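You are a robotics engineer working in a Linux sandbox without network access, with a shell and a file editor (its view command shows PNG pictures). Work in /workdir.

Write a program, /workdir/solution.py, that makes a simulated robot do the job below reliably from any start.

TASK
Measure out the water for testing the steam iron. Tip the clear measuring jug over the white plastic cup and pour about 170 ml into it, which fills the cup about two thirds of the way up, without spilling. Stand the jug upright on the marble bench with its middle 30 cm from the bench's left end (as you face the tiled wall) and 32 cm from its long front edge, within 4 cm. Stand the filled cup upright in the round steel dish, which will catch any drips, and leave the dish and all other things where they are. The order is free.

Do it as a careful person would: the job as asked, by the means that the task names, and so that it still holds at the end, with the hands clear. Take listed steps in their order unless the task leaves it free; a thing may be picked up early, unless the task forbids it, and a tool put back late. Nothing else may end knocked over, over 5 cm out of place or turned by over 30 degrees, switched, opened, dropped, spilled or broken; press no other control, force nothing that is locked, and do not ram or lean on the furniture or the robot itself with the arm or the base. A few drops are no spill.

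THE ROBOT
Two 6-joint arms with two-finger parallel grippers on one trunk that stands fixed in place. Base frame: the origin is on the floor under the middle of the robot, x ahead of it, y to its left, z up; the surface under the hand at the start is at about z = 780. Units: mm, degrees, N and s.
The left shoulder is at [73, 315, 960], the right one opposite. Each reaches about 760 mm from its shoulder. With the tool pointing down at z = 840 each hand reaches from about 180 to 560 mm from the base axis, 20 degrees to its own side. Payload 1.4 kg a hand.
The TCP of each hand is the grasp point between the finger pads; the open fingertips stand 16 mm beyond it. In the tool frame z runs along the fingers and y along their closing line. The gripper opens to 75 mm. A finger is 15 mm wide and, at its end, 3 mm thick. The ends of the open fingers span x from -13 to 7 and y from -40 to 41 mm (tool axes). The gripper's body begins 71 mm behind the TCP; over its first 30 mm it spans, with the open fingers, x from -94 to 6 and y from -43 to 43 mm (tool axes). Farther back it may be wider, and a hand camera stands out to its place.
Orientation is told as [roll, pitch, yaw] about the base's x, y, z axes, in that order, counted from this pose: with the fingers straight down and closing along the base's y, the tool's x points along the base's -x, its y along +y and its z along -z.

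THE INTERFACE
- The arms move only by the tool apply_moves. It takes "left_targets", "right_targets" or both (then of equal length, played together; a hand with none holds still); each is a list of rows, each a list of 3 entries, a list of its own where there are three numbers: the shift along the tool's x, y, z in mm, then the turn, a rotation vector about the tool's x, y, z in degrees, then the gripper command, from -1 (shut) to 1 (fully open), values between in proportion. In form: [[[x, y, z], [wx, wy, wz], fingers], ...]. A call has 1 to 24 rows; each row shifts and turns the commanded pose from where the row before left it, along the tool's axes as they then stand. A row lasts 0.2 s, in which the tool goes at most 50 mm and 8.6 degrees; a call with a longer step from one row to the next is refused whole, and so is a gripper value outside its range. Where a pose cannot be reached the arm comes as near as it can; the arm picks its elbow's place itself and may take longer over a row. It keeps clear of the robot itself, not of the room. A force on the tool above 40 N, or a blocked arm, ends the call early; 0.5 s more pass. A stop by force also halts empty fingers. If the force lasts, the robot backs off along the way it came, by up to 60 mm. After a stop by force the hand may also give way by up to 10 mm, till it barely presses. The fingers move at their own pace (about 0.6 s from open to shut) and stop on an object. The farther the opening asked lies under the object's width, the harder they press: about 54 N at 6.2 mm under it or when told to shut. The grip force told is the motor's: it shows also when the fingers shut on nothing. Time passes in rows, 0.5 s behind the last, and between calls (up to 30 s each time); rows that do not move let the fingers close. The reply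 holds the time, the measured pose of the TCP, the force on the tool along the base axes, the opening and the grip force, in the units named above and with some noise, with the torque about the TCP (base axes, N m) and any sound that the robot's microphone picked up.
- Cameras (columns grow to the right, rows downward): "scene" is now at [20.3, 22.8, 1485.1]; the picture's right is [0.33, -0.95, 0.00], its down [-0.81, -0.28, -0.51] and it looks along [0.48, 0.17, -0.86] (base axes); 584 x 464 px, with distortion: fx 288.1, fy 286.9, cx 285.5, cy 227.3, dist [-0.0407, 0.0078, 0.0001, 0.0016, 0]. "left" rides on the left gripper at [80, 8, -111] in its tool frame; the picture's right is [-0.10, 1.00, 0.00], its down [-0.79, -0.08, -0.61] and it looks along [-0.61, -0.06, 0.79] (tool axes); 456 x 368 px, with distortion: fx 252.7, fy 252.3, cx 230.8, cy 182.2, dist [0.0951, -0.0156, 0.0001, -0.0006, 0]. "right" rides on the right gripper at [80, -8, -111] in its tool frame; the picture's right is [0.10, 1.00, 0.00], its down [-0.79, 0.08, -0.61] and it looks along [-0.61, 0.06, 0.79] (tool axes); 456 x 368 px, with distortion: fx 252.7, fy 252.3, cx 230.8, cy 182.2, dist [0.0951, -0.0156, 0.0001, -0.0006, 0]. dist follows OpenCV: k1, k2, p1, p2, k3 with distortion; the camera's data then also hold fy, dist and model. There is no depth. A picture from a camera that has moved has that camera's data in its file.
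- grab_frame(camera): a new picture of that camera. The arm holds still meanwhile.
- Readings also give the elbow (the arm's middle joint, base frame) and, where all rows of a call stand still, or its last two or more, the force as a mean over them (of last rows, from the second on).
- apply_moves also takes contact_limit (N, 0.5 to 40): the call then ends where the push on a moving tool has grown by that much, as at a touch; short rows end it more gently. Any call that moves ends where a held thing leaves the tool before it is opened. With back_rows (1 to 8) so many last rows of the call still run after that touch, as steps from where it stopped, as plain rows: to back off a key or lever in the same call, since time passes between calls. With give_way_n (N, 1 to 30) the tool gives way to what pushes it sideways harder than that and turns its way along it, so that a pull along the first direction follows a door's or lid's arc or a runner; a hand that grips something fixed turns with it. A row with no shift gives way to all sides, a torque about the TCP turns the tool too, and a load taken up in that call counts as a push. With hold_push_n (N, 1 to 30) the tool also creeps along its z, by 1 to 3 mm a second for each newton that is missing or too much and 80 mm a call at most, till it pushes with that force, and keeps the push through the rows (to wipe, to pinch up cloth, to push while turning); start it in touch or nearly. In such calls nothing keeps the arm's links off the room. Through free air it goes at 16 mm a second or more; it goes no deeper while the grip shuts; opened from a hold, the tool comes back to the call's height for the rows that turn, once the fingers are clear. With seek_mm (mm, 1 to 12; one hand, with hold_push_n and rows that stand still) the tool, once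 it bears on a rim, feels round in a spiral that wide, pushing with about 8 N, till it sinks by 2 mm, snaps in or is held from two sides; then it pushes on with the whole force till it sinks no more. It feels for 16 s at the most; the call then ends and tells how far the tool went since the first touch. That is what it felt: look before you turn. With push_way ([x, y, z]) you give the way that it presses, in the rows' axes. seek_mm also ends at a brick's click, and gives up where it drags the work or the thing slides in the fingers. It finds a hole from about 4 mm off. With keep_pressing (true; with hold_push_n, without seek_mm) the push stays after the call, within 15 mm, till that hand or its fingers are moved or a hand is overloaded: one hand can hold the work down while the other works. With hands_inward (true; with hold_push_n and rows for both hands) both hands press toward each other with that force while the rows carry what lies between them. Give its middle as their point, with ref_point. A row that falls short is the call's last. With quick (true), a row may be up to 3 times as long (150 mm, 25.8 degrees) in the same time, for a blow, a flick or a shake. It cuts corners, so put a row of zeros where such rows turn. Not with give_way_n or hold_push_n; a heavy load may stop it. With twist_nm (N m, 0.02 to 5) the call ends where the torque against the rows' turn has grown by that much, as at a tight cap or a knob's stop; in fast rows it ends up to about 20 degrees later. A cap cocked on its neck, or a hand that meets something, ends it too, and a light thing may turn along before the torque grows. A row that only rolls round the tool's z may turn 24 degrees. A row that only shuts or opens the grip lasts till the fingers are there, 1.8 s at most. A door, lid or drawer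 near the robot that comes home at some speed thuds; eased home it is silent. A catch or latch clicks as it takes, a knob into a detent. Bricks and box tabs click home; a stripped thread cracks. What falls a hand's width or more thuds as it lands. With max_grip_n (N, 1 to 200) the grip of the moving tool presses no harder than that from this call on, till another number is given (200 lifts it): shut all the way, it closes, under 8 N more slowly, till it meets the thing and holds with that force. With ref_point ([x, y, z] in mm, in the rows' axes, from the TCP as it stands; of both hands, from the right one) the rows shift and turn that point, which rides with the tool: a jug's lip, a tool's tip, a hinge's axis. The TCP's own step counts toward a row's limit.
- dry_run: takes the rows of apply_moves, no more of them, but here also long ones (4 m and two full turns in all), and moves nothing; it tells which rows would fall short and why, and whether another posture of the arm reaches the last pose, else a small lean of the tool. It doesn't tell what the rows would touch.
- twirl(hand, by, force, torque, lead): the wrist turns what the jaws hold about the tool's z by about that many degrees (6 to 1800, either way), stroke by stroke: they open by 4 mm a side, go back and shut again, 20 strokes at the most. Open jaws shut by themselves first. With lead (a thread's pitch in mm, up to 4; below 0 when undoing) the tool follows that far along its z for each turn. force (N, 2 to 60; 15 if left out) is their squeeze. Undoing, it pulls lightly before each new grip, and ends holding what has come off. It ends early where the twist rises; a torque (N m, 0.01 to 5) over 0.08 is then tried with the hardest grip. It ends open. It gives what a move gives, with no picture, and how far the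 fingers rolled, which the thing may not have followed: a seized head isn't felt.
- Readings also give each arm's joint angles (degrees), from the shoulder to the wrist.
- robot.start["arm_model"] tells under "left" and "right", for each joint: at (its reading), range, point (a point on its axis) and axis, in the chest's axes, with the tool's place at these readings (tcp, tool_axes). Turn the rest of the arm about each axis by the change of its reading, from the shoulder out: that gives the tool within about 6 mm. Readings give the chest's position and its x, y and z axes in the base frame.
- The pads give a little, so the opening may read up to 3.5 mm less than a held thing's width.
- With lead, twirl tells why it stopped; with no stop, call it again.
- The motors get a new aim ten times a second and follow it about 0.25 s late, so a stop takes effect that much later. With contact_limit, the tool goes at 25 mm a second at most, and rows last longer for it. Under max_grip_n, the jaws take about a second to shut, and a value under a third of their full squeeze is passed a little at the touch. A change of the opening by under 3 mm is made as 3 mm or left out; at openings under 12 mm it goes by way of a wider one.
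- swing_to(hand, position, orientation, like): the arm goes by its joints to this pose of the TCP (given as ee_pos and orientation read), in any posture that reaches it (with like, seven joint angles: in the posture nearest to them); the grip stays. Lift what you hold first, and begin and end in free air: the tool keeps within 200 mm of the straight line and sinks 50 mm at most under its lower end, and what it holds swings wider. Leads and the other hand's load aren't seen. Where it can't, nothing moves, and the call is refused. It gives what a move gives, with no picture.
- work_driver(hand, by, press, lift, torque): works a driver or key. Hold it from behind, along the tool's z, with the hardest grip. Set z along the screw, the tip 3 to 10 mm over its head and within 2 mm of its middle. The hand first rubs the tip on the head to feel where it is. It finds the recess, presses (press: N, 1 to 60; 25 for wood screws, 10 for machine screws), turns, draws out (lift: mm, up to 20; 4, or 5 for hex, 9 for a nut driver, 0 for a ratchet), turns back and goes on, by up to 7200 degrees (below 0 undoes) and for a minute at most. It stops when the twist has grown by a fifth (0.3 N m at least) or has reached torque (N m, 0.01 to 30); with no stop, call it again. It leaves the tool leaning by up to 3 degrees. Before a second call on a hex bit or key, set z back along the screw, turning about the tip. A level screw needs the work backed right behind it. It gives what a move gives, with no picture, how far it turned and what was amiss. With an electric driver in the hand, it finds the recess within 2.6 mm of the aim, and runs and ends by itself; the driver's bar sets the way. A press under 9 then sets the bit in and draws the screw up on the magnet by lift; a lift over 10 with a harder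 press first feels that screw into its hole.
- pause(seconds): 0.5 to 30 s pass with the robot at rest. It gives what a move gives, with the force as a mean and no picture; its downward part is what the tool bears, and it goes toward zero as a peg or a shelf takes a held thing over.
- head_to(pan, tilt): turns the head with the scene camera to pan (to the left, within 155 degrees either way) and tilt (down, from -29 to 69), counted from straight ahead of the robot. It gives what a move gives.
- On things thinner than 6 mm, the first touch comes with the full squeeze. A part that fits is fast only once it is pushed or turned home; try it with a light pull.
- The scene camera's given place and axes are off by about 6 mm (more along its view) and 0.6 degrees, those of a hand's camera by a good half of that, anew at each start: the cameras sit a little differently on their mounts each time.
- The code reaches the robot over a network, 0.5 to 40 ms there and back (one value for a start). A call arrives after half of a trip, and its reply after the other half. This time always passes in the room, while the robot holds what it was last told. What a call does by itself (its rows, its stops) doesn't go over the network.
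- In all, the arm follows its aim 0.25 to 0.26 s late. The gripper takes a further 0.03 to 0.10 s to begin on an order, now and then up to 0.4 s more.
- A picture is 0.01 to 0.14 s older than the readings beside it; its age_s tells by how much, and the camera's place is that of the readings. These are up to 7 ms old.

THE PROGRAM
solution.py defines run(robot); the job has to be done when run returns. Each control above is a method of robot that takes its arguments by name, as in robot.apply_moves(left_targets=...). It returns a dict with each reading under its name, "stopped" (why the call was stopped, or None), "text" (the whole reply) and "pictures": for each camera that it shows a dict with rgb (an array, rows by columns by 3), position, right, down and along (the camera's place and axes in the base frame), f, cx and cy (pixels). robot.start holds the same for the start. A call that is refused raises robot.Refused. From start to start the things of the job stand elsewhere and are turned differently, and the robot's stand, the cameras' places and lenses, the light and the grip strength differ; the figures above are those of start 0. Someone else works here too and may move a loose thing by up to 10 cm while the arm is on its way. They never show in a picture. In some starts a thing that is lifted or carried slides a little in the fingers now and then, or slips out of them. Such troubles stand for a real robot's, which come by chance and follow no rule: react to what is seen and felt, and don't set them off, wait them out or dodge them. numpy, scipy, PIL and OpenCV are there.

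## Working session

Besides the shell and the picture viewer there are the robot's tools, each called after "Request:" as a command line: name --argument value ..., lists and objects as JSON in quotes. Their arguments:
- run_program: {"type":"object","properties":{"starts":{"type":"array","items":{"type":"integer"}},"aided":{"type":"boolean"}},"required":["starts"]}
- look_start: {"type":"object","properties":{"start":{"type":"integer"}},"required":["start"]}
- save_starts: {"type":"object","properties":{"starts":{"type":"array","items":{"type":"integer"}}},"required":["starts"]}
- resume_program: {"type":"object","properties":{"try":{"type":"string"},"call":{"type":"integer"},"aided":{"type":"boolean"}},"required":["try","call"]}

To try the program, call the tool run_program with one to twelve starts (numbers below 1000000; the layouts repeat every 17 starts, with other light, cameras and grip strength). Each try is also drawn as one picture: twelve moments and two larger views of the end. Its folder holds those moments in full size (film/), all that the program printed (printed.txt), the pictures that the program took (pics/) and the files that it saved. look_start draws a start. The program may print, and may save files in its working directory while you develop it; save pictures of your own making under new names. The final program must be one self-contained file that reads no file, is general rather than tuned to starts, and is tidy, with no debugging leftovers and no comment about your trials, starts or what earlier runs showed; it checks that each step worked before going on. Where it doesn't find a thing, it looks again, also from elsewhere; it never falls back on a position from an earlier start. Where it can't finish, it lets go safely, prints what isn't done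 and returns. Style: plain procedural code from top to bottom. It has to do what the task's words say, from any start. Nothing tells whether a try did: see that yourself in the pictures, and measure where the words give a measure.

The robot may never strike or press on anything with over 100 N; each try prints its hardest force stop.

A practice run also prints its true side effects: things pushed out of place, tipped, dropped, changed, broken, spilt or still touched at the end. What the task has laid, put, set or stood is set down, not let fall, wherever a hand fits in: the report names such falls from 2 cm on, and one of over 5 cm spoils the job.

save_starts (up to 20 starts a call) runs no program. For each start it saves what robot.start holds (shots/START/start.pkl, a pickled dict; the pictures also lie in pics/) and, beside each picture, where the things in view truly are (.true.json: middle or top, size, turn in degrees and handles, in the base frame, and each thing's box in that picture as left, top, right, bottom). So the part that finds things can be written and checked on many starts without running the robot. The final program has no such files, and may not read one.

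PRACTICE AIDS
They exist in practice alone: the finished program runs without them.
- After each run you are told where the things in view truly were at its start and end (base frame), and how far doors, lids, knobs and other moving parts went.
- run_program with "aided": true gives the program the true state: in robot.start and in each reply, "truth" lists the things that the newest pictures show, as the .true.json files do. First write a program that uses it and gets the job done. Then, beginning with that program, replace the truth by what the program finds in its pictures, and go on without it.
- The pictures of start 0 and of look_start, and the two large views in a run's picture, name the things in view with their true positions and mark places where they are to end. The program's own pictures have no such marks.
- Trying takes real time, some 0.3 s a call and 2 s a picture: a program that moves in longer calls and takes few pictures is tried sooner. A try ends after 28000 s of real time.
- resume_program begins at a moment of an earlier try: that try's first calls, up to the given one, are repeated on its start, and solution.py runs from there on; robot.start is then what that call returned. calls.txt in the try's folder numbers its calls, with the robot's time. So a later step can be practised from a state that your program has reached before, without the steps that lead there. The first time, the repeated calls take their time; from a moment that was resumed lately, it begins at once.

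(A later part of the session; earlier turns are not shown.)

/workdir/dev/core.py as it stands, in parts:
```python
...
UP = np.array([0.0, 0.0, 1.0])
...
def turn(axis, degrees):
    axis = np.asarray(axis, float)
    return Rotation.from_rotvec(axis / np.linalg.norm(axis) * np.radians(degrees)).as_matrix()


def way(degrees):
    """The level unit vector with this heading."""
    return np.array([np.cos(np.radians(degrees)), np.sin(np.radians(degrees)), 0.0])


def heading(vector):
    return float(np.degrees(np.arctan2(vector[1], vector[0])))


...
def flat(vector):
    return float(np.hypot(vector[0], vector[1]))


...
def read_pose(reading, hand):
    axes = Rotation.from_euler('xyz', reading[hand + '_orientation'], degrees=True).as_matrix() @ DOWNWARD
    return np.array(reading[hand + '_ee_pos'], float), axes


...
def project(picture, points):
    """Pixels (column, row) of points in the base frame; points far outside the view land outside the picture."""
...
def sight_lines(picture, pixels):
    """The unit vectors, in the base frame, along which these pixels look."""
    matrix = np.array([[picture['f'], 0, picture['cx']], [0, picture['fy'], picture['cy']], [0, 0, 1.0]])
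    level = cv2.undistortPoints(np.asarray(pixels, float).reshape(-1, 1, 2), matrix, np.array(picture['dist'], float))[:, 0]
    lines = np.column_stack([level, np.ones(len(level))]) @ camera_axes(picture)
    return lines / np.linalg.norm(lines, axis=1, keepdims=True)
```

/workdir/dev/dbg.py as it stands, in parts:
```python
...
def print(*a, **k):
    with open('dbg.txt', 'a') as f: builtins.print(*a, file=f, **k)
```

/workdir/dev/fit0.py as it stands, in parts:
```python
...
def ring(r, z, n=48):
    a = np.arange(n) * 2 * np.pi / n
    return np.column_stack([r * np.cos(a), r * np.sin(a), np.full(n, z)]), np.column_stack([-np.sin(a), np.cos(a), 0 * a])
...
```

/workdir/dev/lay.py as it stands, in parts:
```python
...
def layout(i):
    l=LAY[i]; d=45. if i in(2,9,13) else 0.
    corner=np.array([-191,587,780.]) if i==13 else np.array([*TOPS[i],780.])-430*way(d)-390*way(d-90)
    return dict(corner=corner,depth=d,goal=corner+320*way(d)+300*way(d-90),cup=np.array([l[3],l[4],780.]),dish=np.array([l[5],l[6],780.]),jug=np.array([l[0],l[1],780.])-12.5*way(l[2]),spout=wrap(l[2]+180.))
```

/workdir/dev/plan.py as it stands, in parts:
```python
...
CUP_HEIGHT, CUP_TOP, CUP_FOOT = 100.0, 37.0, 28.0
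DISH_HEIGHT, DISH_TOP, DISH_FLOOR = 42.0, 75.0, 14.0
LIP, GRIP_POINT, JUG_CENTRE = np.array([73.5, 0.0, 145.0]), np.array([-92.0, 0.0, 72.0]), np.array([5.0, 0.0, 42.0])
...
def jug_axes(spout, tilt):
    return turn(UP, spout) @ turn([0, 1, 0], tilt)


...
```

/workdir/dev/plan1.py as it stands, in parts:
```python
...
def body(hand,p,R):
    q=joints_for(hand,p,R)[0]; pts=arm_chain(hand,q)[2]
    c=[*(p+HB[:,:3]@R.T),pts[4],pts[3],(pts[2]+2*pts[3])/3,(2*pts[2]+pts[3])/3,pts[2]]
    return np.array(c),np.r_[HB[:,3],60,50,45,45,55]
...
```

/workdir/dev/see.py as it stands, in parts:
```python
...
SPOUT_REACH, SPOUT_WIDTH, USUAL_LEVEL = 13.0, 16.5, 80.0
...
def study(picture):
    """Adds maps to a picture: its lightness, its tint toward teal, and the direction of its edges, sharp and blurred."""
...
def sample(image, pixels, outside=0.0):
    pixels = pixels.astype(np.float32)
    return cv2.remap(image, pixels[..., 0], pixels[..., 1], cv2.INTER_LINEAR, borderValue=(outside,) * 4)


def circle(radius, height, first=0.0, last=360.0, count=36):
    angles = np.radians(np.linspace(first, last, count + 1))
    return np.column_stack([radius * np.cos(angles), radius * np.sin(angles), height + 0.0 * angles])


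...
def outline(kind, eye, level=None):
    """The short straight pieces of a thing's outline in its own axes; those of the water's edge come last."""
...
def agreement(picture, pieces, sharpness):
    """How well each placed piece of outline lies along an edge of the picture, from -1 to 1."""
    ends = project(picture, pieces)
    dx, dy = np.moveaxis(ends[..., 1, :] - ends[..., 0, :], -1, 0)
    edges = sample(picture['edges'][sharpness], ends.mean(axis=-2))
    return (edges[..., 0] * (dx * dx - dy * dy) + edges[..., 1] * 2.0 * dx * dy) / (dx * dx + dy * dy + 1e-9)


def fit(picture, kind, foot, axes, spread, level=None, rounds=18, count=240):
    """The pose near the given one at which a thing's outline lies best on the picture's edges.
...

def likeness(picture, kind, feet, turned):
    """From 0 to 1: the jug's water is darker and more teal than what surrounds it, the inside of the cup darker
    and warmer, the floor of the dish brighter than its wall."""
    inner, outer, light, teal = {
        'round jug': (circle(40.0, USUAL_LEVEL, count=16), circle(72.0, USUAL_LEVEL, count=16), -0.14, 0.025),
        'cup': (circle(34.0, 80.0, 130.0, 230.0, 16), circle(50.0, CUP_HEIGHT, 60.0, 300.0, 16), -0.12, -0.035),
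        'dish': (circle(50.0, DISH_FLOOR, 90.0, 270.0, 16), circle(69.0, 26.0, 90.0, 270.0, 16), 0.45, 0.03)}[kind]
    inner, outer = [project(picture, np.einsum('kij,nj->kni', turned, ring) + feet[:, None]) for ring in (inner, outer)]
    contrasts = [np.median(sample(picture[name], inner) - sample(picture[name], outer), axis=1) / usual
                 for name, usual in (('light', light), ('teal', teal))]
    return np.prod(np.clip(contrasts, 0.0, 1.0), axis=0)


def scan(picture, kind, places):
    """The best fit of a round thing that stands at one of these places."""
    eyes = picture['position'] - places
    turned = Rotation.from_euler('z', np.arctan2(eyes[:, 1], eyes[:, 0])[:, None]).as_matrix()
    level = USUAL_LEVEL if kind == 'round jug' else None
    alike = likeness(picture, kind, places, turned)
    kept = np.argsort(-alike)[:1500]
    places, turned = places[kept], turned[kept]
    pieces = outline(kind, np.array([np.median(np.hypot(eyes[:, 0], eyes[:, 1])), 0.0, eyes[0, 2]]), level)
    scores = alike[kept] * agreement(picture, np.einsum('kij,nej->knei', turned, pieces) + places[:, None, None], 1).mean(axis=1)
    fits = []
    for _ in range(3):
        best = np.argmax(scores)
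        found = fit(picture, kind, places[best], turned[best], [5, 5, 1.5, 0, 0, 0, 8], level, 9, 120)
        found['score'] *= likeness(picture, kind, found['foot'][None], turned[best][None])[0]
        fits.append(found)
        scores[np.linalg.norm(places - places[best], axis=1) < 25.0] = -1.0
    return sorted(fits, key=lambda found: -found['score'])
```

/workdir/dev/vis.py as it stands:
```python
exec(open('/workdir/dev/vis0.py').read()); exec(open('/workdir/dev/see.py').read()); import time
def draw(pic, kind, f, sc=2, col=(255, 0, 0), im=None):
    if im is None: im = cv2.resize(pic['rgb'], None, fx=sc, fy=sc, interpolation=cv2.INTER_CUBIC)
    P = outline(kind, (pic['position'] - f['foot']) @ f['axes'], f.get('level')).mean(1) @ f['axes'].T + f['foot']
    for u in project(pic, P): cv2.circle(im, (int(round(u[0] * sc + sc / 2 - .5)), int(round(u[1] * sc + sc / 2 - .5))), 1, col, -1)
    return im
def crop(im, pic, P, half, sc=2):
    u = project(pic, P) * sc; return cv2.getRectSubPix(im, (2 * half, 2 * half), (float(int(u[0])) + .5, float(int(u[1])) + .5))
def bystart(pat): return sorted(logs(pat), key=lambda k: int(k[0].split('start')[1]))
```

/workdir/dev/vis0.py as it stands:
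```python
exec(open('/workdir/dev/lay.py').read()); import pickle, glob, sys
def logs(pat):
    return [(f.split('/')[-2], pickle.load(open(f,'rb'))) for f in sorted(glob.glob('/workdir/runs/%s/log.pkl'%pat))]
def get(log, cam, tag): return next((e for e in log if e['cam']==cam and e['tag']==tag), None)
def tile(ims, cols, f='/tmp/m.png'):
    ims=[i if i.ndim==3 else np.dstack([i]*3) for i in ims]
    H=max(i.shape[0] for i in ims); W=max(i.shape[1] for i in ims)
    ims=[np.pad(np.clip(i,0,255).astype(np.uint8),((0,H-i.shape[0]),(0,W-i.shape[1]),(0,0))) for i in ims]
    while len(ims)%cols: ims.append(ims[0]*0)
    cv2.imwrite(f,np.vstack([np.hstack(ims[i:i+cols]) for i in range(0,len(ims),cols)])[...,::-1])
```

```bash
cd /workdir; python3 - <<'EOF'
s=open('dev/see.py').read()
i=s.index('def likeness('); j=s.index('def scan(')
s=s[:i]+'''def likeness(picture, kind, feet, turned):
    """From 0 to 1: whether the jug's water, the inside of the cup or the wall of the dish is as dark and tinted as it should be."""
    part, beside, light, teal = {
        'round jug': (circle(40.0, USUAL_LEVEL), circle(72.0, USUAL_LEVEL), -0.27, 0.04),
        'cup': (circle(34.0, 78.0, 130.0, 230.0), np.vstack([circle(48.0, CUP_HEIGHT, 70.0, 290.0), circle(42.0, 0.0, -110.0, 110.0)]), -0.27, -0.06),
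        'dish': (circle(69.0, 26.0, 100.0, 260.0), circle(50.0, DISH_FLOOR), -0.8, -0.08)}[kind]
    part, beside = [project(picture, np.einsum('kij,nj->kni', turned, ring[::2]) + feet[:, None]) for ring in (part, beside)]
    shares = [(np.median(sample(picture[name], part), axis=1) - np.percentile(sample(picture[name], beside), rank, axis=1)) / usual
              for name, rank, usual in (('light', 70, light), ('teal', 50, teal))]
    return np.prod(np.interp(shares, [0.0, 0.5, 1.8, 2.6], [0.0, 1.0, 1.0, 0.0]), axis=0)


'''+s[j:]
open('dev/see.py','w').write(s)
EOF
cat > /tmp/b.py <<'EOF'
exec(open('/workdir/dev/vis.py').read())
for i,(k,log) in enumerate(bystart('04[01]*')):
  for j in (0,2):
    S=layout(i); out=[]; p=study(log[j]['pic']); t=time.time()
    a,b=np.meshgrid(np.arange(20,520,7.),np.arange(20,1100,7.)); pl=S['corner']+a.reshape(-1,1)*way(S['depth'])+b.reshape(-1,1)*way(S['depth']-90)
    for n,kind in (('jug','round jug'),('cup','cup'),('dish','dish')):
        fs=scan(p,kind,pl); f=fs[0]
        other=max([g['score'] for g in fs if flat(g['foot']-S[n])>45]+[0])
        out.append('%.2f %.2f %4.0f %4.0f %s'%(f['score'],other,*(f['foot']-S[n])[:2],'%.0f'%f['level'] if f['level'] else ''))
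    print(i,' | '.join(out),'%.1f'%(time.time()-t),flush=True)
EOF
python3 /tmp/b.py
```

```text
0 0.51 0.00    0    5 85 | 0.59 0.21    2    7  | 0.73 0.20    2    4  1.6
0 0.47 0.00    3    6 85 | 0.59 0.27    4    7  | 0.72 0.03    7    4  1.3
1 0.54 0.00  -18   -1 83 | 0.49 0.20  -15    0  | 0.79 0.24  -15   -1  1.5
1 0.55 0.03  -15    5 82 | 0.55 0.18  -13    6  | 0.78 0.05  -14    6  1.4
2 0.55 0.00   -2    7 81 | 0.53 0.30   -3    6  | 0.82 0.09   -6    5  1.3
2 0.56 0.00    4   10 82 | 0.54 0.20    5    8  | 0.82 0.09    5    7  1.4
3 0.53 0.00   -5   -2 83 | 0.55 0.27   -4    0  | 0.70 0.22   -3   -0  1.4
3 0.51 0.19   -6   -2 82 | 0.50 0.23   -4    1  | 0.67 0.13   -3    1  1.3
4 0.54 0.17    8   -9 82 | 0.58 0.22    8  -11  | 0.83 0.17    4  -14  1.0
4 0.54 0.18    4   -9 83 | 0.60 0.26    5  -11  | 0.83 0.15    1  -14  1.0
5 0.55 0.01   -2   -9 84 | 0.58 0.09   -0   -6  | 0.77 0.25   -1   -5  1.0
5 0.55 0.00   -1  -10 83 | 0.59 0.17    1   -6  | 0.77 0.23   -1   -4  1.1
6 0.57 0.14   -9   -3 84 | 0.55 0.25    1   -2  | 0.82 0.03    1   -6  1.1
6 0.57 0.00  -11   -0 84 | 0.56 0.21   -1    1  | 0.84 0.02   -1   -2  1.4
7 0.56 0.18    3   -2 83 | 0.56 0.29    7   -2  | 0.76 0.27    7   -4  1.4
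7 0.55 0.18   -1   -5 83 | 0.57 0.15    4   -3  | 0.78 0.00    6   -6  1.5
8 0.54 0.00  -10   -6 84 | 0.44 0.00   -4   -1  | 0.82 0.11   -4   -2  1.7
8 0.54 0.00  -10   -4 84 | 0.48 0.00   -5    2  | 0.79 0.35   -5    1  1.8
9 0.57 0.20    4   20 82 | 0.51 0.12    8   19  | 0.83 0.00    8   22  1.2
9 0.57 0.00   11   20 82 | 0.50 0.00   18   18  | 0.82 0.00   19   21  1.0
10 0.53 0.00   -2    9 86 | 0.51 0.32    3    9  | 0.82 0.19    3    7  1.3
10 0.52 0.21    4   11 83 | 0.41 0.31    6    9  | 0.82 0.17    6    6  1.8
11 0.55 0.00   -5    5 83 | 0.48 0.20   -2    7  | 0.74 0.29   -1    7  2.3
11 0.58 0.00   -4    7 83 | 0.58 0.19   -1    8  | 0.72 0.28    0    9  2.0
12 0.57 0.00    2  -17 83 | 0.51 0.08    6   -8  | 0.83 0.21   10  -10  1.8
12 0.53 0.00   -3  -25 85 | 0.48 0.24    2  -13  | 0.79 0.21    5  -13  1.9
13 0.27 0.27  245 -447 87 | 0.50 0.01   -7    2  | 0.80 0.15   -7   -0  2.6
13 0.31 0.22   -6    3 83 | 0.51 0.16   -7    7  | 0.80 0.22   -5    4  2.0
14 0.46 0.00    8   -1 82 | 0.62 0.19   10   -1  | 0.79 0.16    7   -6  3.0
14 0.46 0.00    4    0 85 | 0.66 0.20    7    1  | 0.76 0.00    6   -4  1.7
15 0.46 0.22    2   -1 88 | 0.43 0.24    9    4  | 0.81 0.15    8   -0  1.8
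15 0.45 0.15    3   -1 85 | 0.46 0.25    9    1  | 0.78 0.10    8   -1  1.8
16 0.52 0.00   -2    3 84 | 0.51 0.24    1    7  | 0.78 0.15    2   10  1.6
16 0.50 0.00    4    0 83 | 0.44 0.21    6    2  | 0.78 0.13    6    5  1.4
```

```bash
cd /workdir; python3 - <<'EOF'
s=open('dev/see.py').read()
s=s.replace("""    return sorted(fits, key=lambda found: -found['score'])
""","""    return best_of(fits)


def best_of(fits):
    return max(fits, key=lambda found: found['score'])


def fit_handle(picture, body):
    \"\"\"The fit of the whole jug, from a fit of its round body and a search for its handle and spout.\"\"\"
    turns = [body['axes'] @ turn(UP, angle) for angle in range(0, 360, 3)]
    pieces = [outline('jug', (picture['position'] - body['foot']) @ axes) @ axes.T + body['foot'] for axes in turns]
    scores = agreement(picture, np.array(pieces), 1).mean(axis=1)
    peaks = [k for k in np.argsort(-scores) if scores[k] >= max(scores[k - 1], scores[(k + 1) % len(scores)])]
    return best_of([fit(picture, 'jug', body['foot'], turns[k], [3, 3, 3, 1.5, 1.5, 3, 2], body['level'], 12, 160) for k in peaks[:3]])
""")
open('dev/see.py','w').write(s)
EOF
cat >> dev/vis.py <<'EOF'
def true_jug(e, log):
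    for ee in log[:[id(y) for y in log].index(id(e)) + 1][::-1]:
        for t in ee['truth'] or []:
            if 'jug' in t['name']:
                sp = t['yaw'] + 180; ax = jug_axes(sp, t['tilt'])
                return np.array(t['handles'][0]) - ax @ [-93, 0, 80], sp, t['tilt']
def rv(A, B): return Rotation.from_matrix(A @ B.T).as_rotvec(degrees=True)
EOF
cat > /tmp/b.py <<'EOF'
exec(open('/workdir/dev/vis.py').read())
ims=[]
for k,log in bystart('03[34]*'):
    e=get(log,'left','over'); p=study(e['pic']); foot,sp,_=true_jug(e,log); t=time.time()
    b=fit(p,'round jug',foot,np.eye(3),[13,13,10,3,3,0,5],82.,21,400); f=fit_handle(p,b)
    print(k,'over  %.2f %.2f'%(b['score'],f['score']),f['foot']+70*f['axes'][:,2]-foot-70*UP,rv(f['axes'],jug_axes(sp,0)),'%.1f'%f['level'],'%.1fs'%(time.time()-t))
    ims.append(draw(p,'jug',f,1)[::-1,::-1]); lev=f['level']; ax0=jug_axes(heading(f['axes'][:,0]),0); g=dict(foot=foot,axes=ax0)
    for tag,spread in (('pre80',[10,10,10,3,3,3,0]),('pre38',[4,4,4,1.5,1.5,2,0]),('pre0',[3,3,3,1,1,2,0])):
        e=get(log,'left',tag); p=study(e['pic']); t=time.time()
        g=fit(p,'jug',g['foot'],g['axes'],spread,lev,21,400); A=jug_axes(sp,0)
        print('    ',tag,'%.2f'%g['score'],(g['foot']+g['axes']@GRIP_POINT-foot-A@GRIP_POINT)@A,rv(g['axes'],A)@A,'%.1fs'%(time.time()-t))
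        if tag!='pre0': ims.append(draw(p,'jug',g,1)[::-1,::-1])
tile(ims[:12],3)
EOF
python3 /tmp/b.py
```

```text
034_start17 over  0.51 0.49 [  8.  -10.9   5.9] [-4.  -2.4  3.9] 80.6 1.4s
     pre80 0.31 [ 5.5  7.9 15.4] [-2.9  0.6 -1. ] 0.8s
     pre38 0.25 [ 0.4  5.3 12.5] [-3.7 -0.2 -0.9] 0.8s
     pre0 0.17 [-0.4  4.3  9.1] [-4.4 -0.6 -1.8] 1.3s
034_start18 over  0.61 0.62 [18.6 -5.7 15.9] [-1.  -4.8  5.1] 82.9 1.7s
     pre80 0.33 [-5.7  6.5 22.9] [-1.1 -3.1 -2.3] 0.9s
     pre38 0.24 [-7.1  4.7 21.8] [-2.4 -3.3 -3.1] 0.9s
     pre0 0.12 [-11.8   1.6  19.5] [-3.2 -4.3 -1.8] 1.0s
034_start19 over  0.58 0.58 [-4.9  1.4  1.2] [-0.   1.9 -2.9] 84.0 1.7s
     pre80 0.37 [-3.  -4.9  2.2] [-2.5 -0.3  2.9] 1.1s
     pre38 0.30 [-3.8 -8.6  2.6] [-3.6  0.3  3.8] 1.4s
     pre0 0.21 [-1.1  0.1  3.7] [-3.2  0.6  0.2] 1.0s
034_start20 over  0.50 0.52 [ 7.8  1.6 11.2] [-0.3 -3.4  4.9] 82.5 1.3s
     pre80 0.34 [-1.5  9.2  4.5] [-2.3 -3.5  1.7] 0.9s
     pre38 0.21 [-2.8  5.1  6.8] [-2.5 -3.4  2.6] 0.9s
     pre0 0.14 [ 5.6 -0.9  5.4] [-2.6 -4.2  3. ] 0.8s
034_start21 over  0.45 0.43 [-0.   3.8  2.3] [ 1.8 -1.   0.5] 80.7 1.2s
     pre80 0.32 [-1.5  9.5  2.3] [-0.9  2.3 -0.7] 0.8s
     pre38 0.22 [-3.3  9.1  2.2] [-1.2  2.3 -1.8] 0.8s
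     pre0 0.16 [-2.2  8.7  3.4] [-2.1  3.1 -2.9] 0.8s
033_start22 over  0.49 0.51 [-1.1 -0.1  8.7] [-1.  -1.1 -0.3] 82.9 1.2s
     pre80 0.35 [-0.3 10.8  3.7] [-1.7 -0.4 -2.8] 0.8s
     pre38 0.20 [ 0.4 13.6  2.4] [-2.7 -0.7 -3.5] 0.8s
     pre0 0.14 [ 2.6 13.8  1.3] [-2.4 -0.3 -3.9] 0.8s
034_start23 over  0.48 0.47 [ 6.3 -0.   6.8] [ 0.7 -2.3 -1.7] 82.7 1.2s
     pre80 0.28 [-1.6 -1.2  0.8] [0.2 2.5 0. ] 0.8s
     pre38 0.27 [ 0.2 -0.1  3.4] [ 1.2  3.8 -0.9] 0.8s
     pre0 0.21 [0.7 6.3 4.6] [ 1.4  4.  -3.2] 0.8s
034_start24 over  0.55 0.51 [ 6.7 -1.6  7.2] [-1.  -1.5  1.5] 82.4 1.2s
     pre80 0.37 [-1.3  9.9 11.1] [-2.8  2.9 -1.4] 0.8s
     pre38 0.23 [-2.4  3.4 10.1] [-2.5  1.6 -0. ] 0.8s
     pre0 0.17 [-2.2  4.3  8.5] [-3.7  1.1 -0.5] 0.8s
034_start25 over  0.49 0.49 [ 2.8 -2.7  9.8] [ 0.6 -2.6  0.2] 82.9 1.2s
     pre80 0.30 [-0.5 -8.5  9.9] [2.9 0.4 1. ] 0.8s
     pre38 0.27 [-0.8 -7.8  9.3] [3.9 1.2 1.1] 0.9s
     pre0 0.17 [ 1.9 -7.6 12.4] [ 4.4  0.8 -1.9] 0.9s
```

View /tmp/m.png

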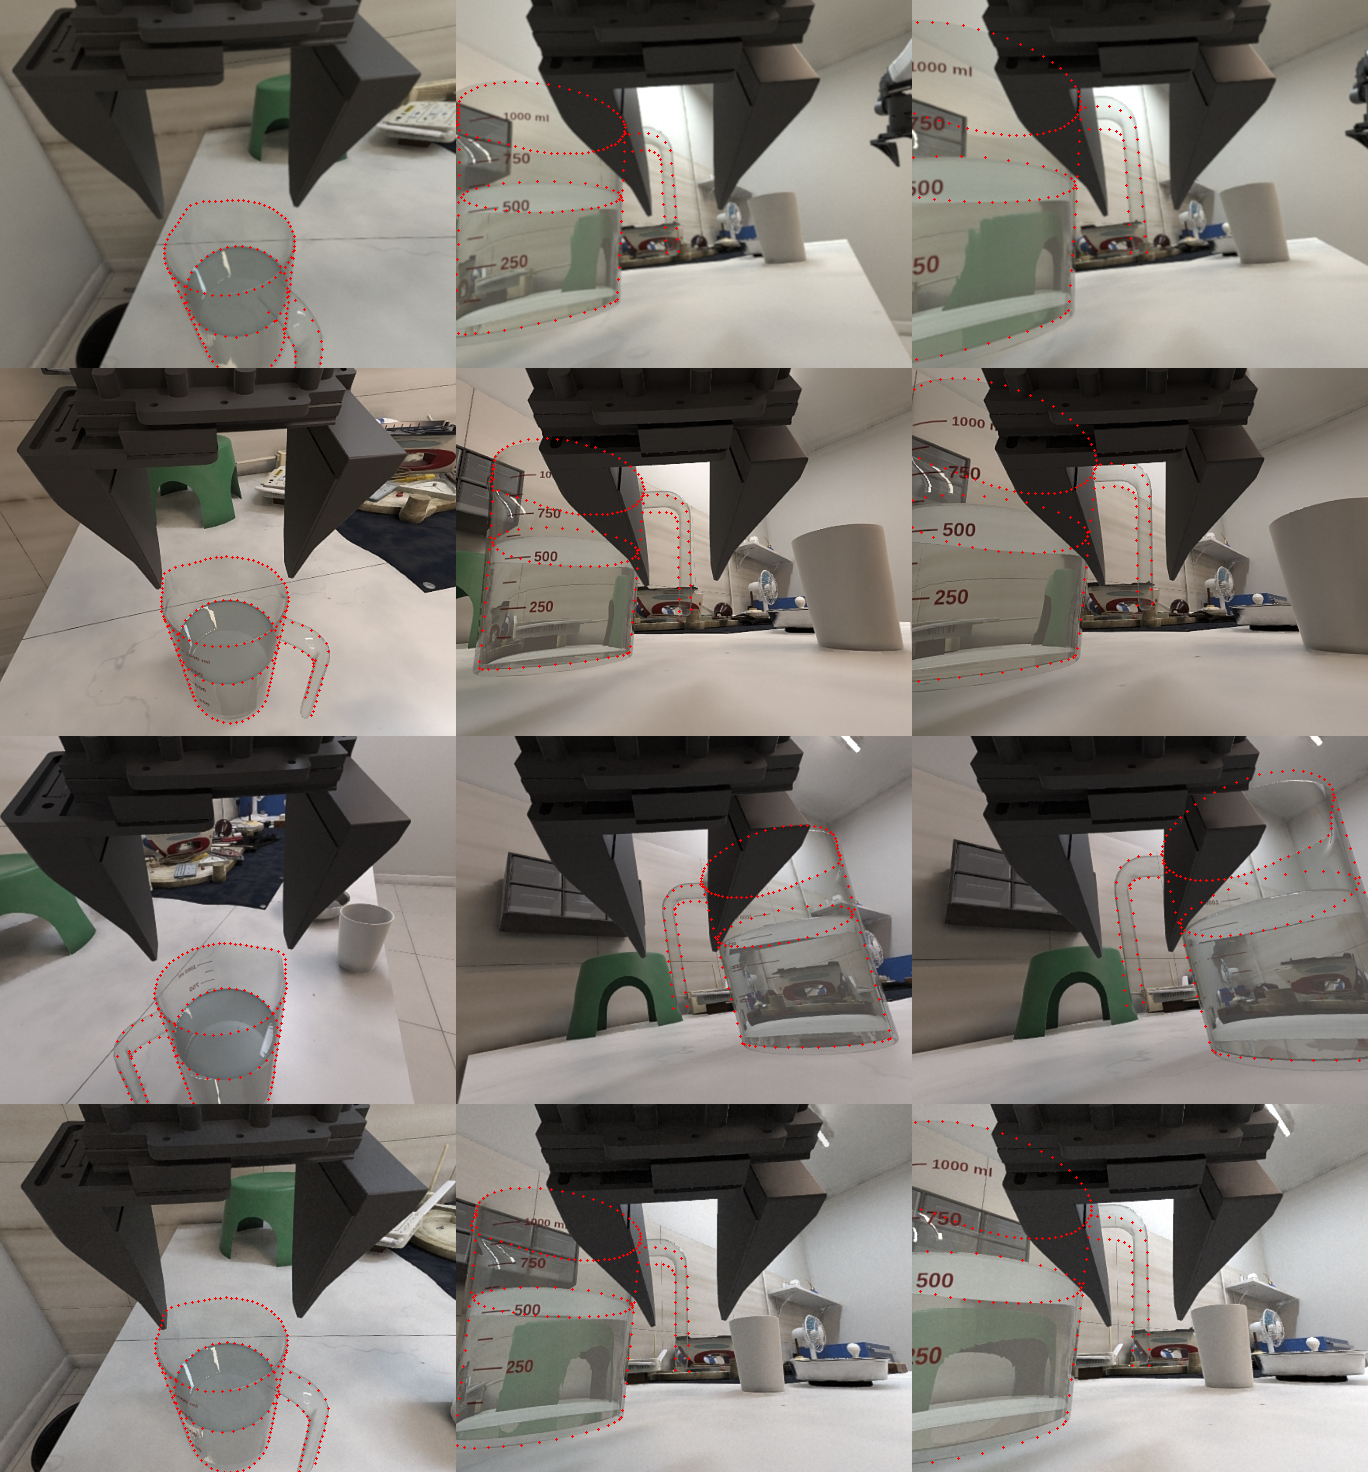

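```bash
cd /workdir; cat > /tmp/b.py <<'EOF'
exec(open('/workdir/dev/vis.py').read())
L=dict(logs('03[34]*')); log=L['034_start20']
def tri(items):
    A=[];B=[]
    for e,u,w in items:
        p=e['pic']; r=e['arms']['left']['r']; P,R=read_pose(r,'left'); d=sight_lines(p,[[455-u[0],367-u[1]]])[0]@R; o=(p['position']-P)@R-np.array([0,w*r['left_width']/2,0])
        M=np.eye(3)-np.outer(d,d); A.append(M); B.append(M@o)
    return np.linalg.lstsq(np.vstack(A),np.concatenate(B),rcond=None)[0]
log=L['034_start17']; a,b=get(log,'left','over'),get(log,'left','pre80')
print(a['arms']['left']['r']['left_width'],b['arms']['left']['r']['left_width'])
for n,u,v,s in (('ltip',(160,218),(194,215),1),('louter',(13,78),(84,78),1),('linner',(100,85),(158,88),1),('rtip',(295,205),(264,205),-1),('router',(420,70),(364,78),-1),('rinner',(291,84),(254,88),-1)):
    print(n,tri([(a,u,s),(b,v,s)]))
FINGER=np.array([[8,0,17],[8,4,17],[-14,0,17],[-14,4,17],[24,0,-52],[24,36,-54],[14,38,-64],[-20,0,-70],[-20,30,-70]],float)
BODY=np.array([[x,y,z] for x,z in ((12,-66),(30,-100),(-40,-70),(-40,-100)) for y in (-47,47)],float)
ims=[]
for run,cam,tag in (('034_start17','left','over'),('034_start20','left','pre80'),('034_start19','left','gripped'),('034_start21','right','cup empty'),('034_start21','right','cup45'),('034_start23','right','cup shut')):
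    e=get(L[run],cam,tag); p=e['pic']; r=e['arms'][cam]['r']; P,R=read_pose(r,cam); w=r[cam+'_width']; im=p['rgb'].copy()
    for pts in [(FINGER+[0,w/2,0])*[1,s,1] for s in (1,-1)]+[BODY]:
        cv2.polylines(im,[cv2.convexHull(project(p,P+pts@R.T).astype(np.int32))],True,(255,0,0))
    ims.append(im[::-1,::-1])
tile(ims,3)
EOF
python3 /tmp/b.py
```

```text
75.0 38.0
ltip [ 4.5 -1.2 13.7]
louter [  3.5  23.5 -68.3]
linner [ -3.3   4.  -61.1]
rtip [ 3.8 -3.3 11.5]
router [  5.  -25.8 -64.8]
rinner [-29.8   2.  -42.3]
```

View /tmp/m.png

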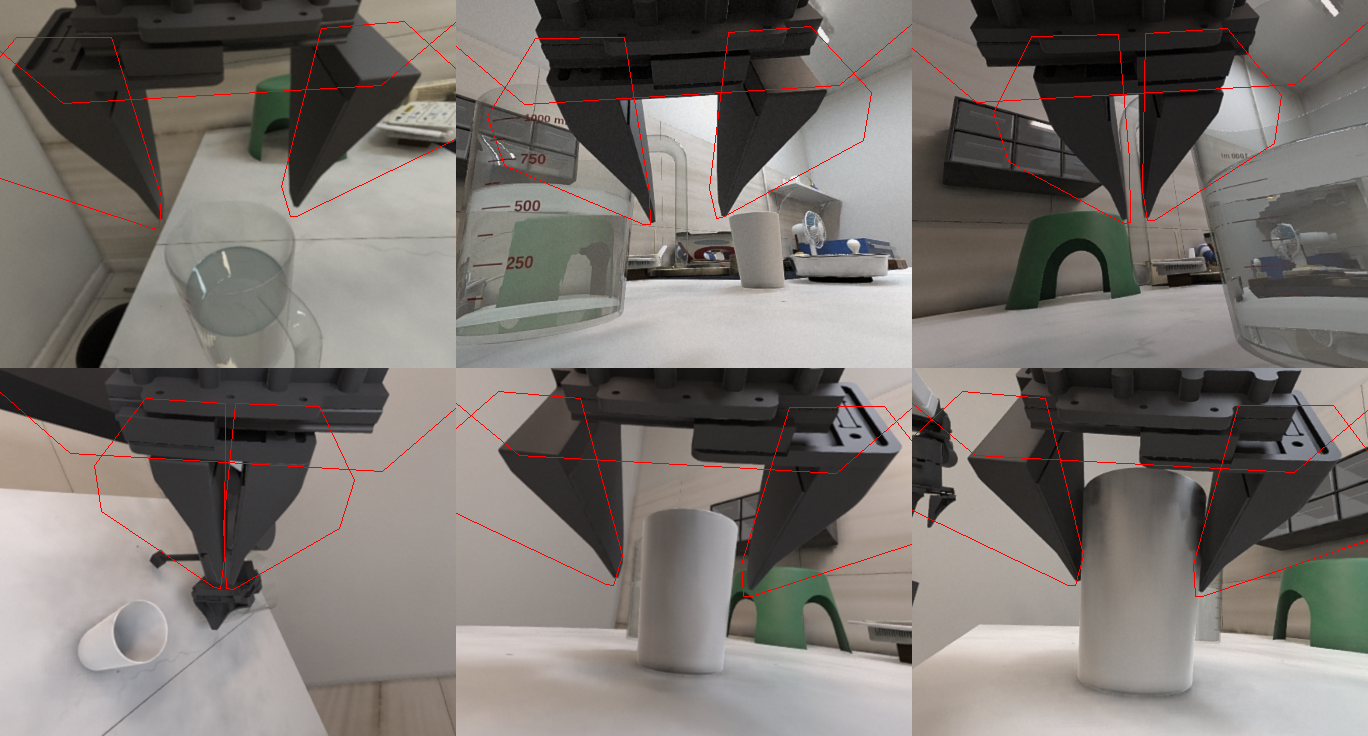

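```bash
cd /workdir; cat > /tmp/b.py <<'EOF'
exec(open('/workdir/dev/vis.py').read())
items=[]
for k,log in bystart('03[34]*'):
    for cam,tag in (('left','over'),('left','pre80'),('right','cup80'),('right','cup empty')):
        e=get(log,cam,tag)
        if e: r=e['arms'][cam]['r']; items.append(dict(k=k,cam=cam,tag=tag,p=study(e['pic']),pose=read_pose(r,cam),w=r[cam+'_width'],d=np.zeros(3)))
F=np.array([[4,25,-66],[4,7,-8],[4,1.5,13],[-10,0,10],[-25,0,-42]],float)
def pieces(F,w):
    c=[np.linspace(F[a],F[b],n+1) for a,b,n in ((0,1,8),(1,2,5),(3,4,10))]
    c=[(x+[0,w/2,0])*[1,s,1] for x in c for s in (1,-1)]
    return np.concatenate([np.stack([x[:-1],x[1:]],1) for x in c])
def sc(it,F,D,sh): return agreement(it['p'],(pieces(F,it['w'])[None]+D[:,None,None])@it['pose'][1].T+it['pose'][0],sh).mean(1)
g=np.array(list(itertools.product(*[np.arange(-6,6.1,1)]*3)))
for rnd in range(4):
    sh=min(rnd,2)
    for key in {(i['k'],i['cam']) for i in items}:
        its=[i for i in items if (i['k'],i['cam'])==key]; D=its[0]['d']+g*(1 if rnd==0 else .25)
        d=D[np.argmax(sum(sc(i,F,D,sh) for i in its)-0.002*(D**2).sum(1))]
        for i in its: i['d']=d
    m=np.mean([i['d'] for i in items],0)*[1,0,1]; F+=m
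    for i in items: i['d']=i['d']-m
    for sweep in range(2):
      for a,b in ((0,0),(0,1),(1,0),(1,1),(1,2),(2,0),(2,1),(3,0),(4,0),(3,1),(4,1)):
        vals=F[a,b]+np.linspace(-2,2,9)*(3 if b!=1 else 1)*(1 if rnd<2 else .4); s=[]
        for v in vals: F[a,b]=v; s.append(sum(sc(i,F,i['d'][None],sh)[0] for i in items))
        F[a,b]=vals[np.argmax(s)]
    print(F.tolist(),max(s)/len(items))
for i in items:
    D=np.outer(np.arange(-8,8.1,.25),[0,1,0]); s=sc(i,F,D,1)
    print(i['k'],i['cam'],i['tag'],i['d'],'%.2f'%sc(i,F,i['d'][None],2)[0],'1d',D[np.argmax(s),1],'%.2f'%s.max())
ims=[]
for i in items[:6]:
    im=i['p']['rgb'].copy()
    for u in project(i['p'],(pieces(F,i['w']).mean(1)+i['d'])@i['pose'][1].T+i['pose'][0]): cv2.circle(im,(int(u[0]+.5),int(u[1]+.5)),1,(255,0,0),-1)
    ims.append(im[::-1,::-1])
tile(ims,3)
EOF
python3 /tmp/b.py
```

```text
[[8.6875, 25.0, -63.4375], [4.1875, 7.0, -5.4375], [4.1875, 3.5, 15.5625], [-11.3125, 0.5, 12.5625], [-30.8125, -1.5, -39.4375]] 0.2982611058850404
[[8.359375, 25.0, -62.359375], [3.859375, 7.0, -4.359375], [3.859375, 3.5, 16.640625], [-14.640625, 1.0, 13.640625], [-32.640625, -1.5, -38.359375]] 0.45437218188196055
[[8.328125, 25.0, -62.21875], [3.828125, 7.0, -4.21875], [3.828125, 3.7, 16.78125], [-14.671875, 1.0, 13.78125], [-33.871875, -1.3, -38.21875]] 0.6336955840559799
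[[8.1875, 25.0, -61.9375], [3.6875, 7.0, -3.9375], [3.6875, 3.7, 17.0625], [-14.2125, 1.0, 14.0625], [-34.0125, -1.3, -37.9375]] 0.638581330238164
034_start17 left over [-1.2 -2.  -1.3] 0.76 1d -2.5 0.44
034_start17 left pre80 [-1.2 -2.  -1.3] 0.73 1d -2.0 0.41
034_start17 right cup80 [0.1 2.2 1.9] 0.73 1d 2.25 0.43
034_start17 right cup empty [0.1 2.2 1.9] 0.49 1d 2.25 0.36
034_start18 left over [-1.7 -0.2  1.4] 0.71 1d -0.5 0.33
034_start18 left pre80 [-1.7 -0.2  1.4] 0.71 1d -0.25 0.48
034_start19 left over [1.1 1.2 1.2] 0.73 1d 1.75 0.34
034_start19 left pre80 [1.1 1.2 1.2] 0.67 1d 1.0 0.42
034_start19 right cup80 [-5.2 -0.8  2.4] 0.62 1d -4.5 0.19
034_start19 right cup empty [-5.2 -0.8  2.4] 0.50 1d -0.75 0.30
034_start20 left over [ 2.8 -3.2 -0.6] 0.76 1d -2.5 0.29
034_start20 left pre80 [ 2.8 -3.2 -0.6] 0.76 1d -3.25 0.29
034_start21 left over [ 2.6 -2.8 -2.6] 0.70 1d -2.0 0.37
034_start21 left pre80 [ 2.6 -2.8 -2.6] 0.58 1d -3.5 0.27
034_start21 right cup80 [-0.9 -2.5  0.9] 0.76 1d -2.75 0.50
034_start21 right cup empty [-0.9 -2.5  0.9] 0.22 1d -1.25 0.33
033_start22 left over [ 1.8  1.5 -4.8] 0.70 1d 1.75 0.44
033_start22 left pre80 [ 1.8  1.5 -4.8] 0.63 1d 1.0 0.40
033_start22 right cup80 [-2.2  3.5 -0.6] 0.63 1d 1.75 0.26
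033_start22 right cup empty [-2.2  3.5 -0.6] 0.11 1d 5.25 0.27
034_start23 left over [-0.4  1.5  0.7] 0.79 1d 1.5 0.52
034_start23 left pre80 [-0.4  1.5  0.7] 0.65 1d 1.75 0.47
034_start23 right cup80 [-0.7 -2.8  2.2] 0.80 1d -2.5 0.50
034_start23 right cup empty [-0.7 -2.8  2.2] 0.61 1d -2.75 0.42
034_start24 left over [-1.9 -2.  -1.6] 0.66 1d -1.75 0.26
034_start24 left pre80 [-1.9 -2.  -1.6] 0.69 1d -1.0 0.30
034_start24 right cup80 [0.6 1.  2.4] 0.67 1d 0.75 0.36
034_start24 right cup empty [0.6 1.  2.4] 0.23 1d 4.75 0.26
034_start25 left over [ 3.6 -0.2 -1.1] 0.80 1d 0.5 0.25
034_start25 left pre80 [ 3.6 -0.2 -1.1] 0.72 1d 0.75 0.25
034_start25 right cup80 [ 1.8 -4.  -0.8] 0.82 1d -4.5 0.41
034_start25 right cup empty [ 1.8 -4.  -0.8] 0.49 1d -3.5 0.35
```

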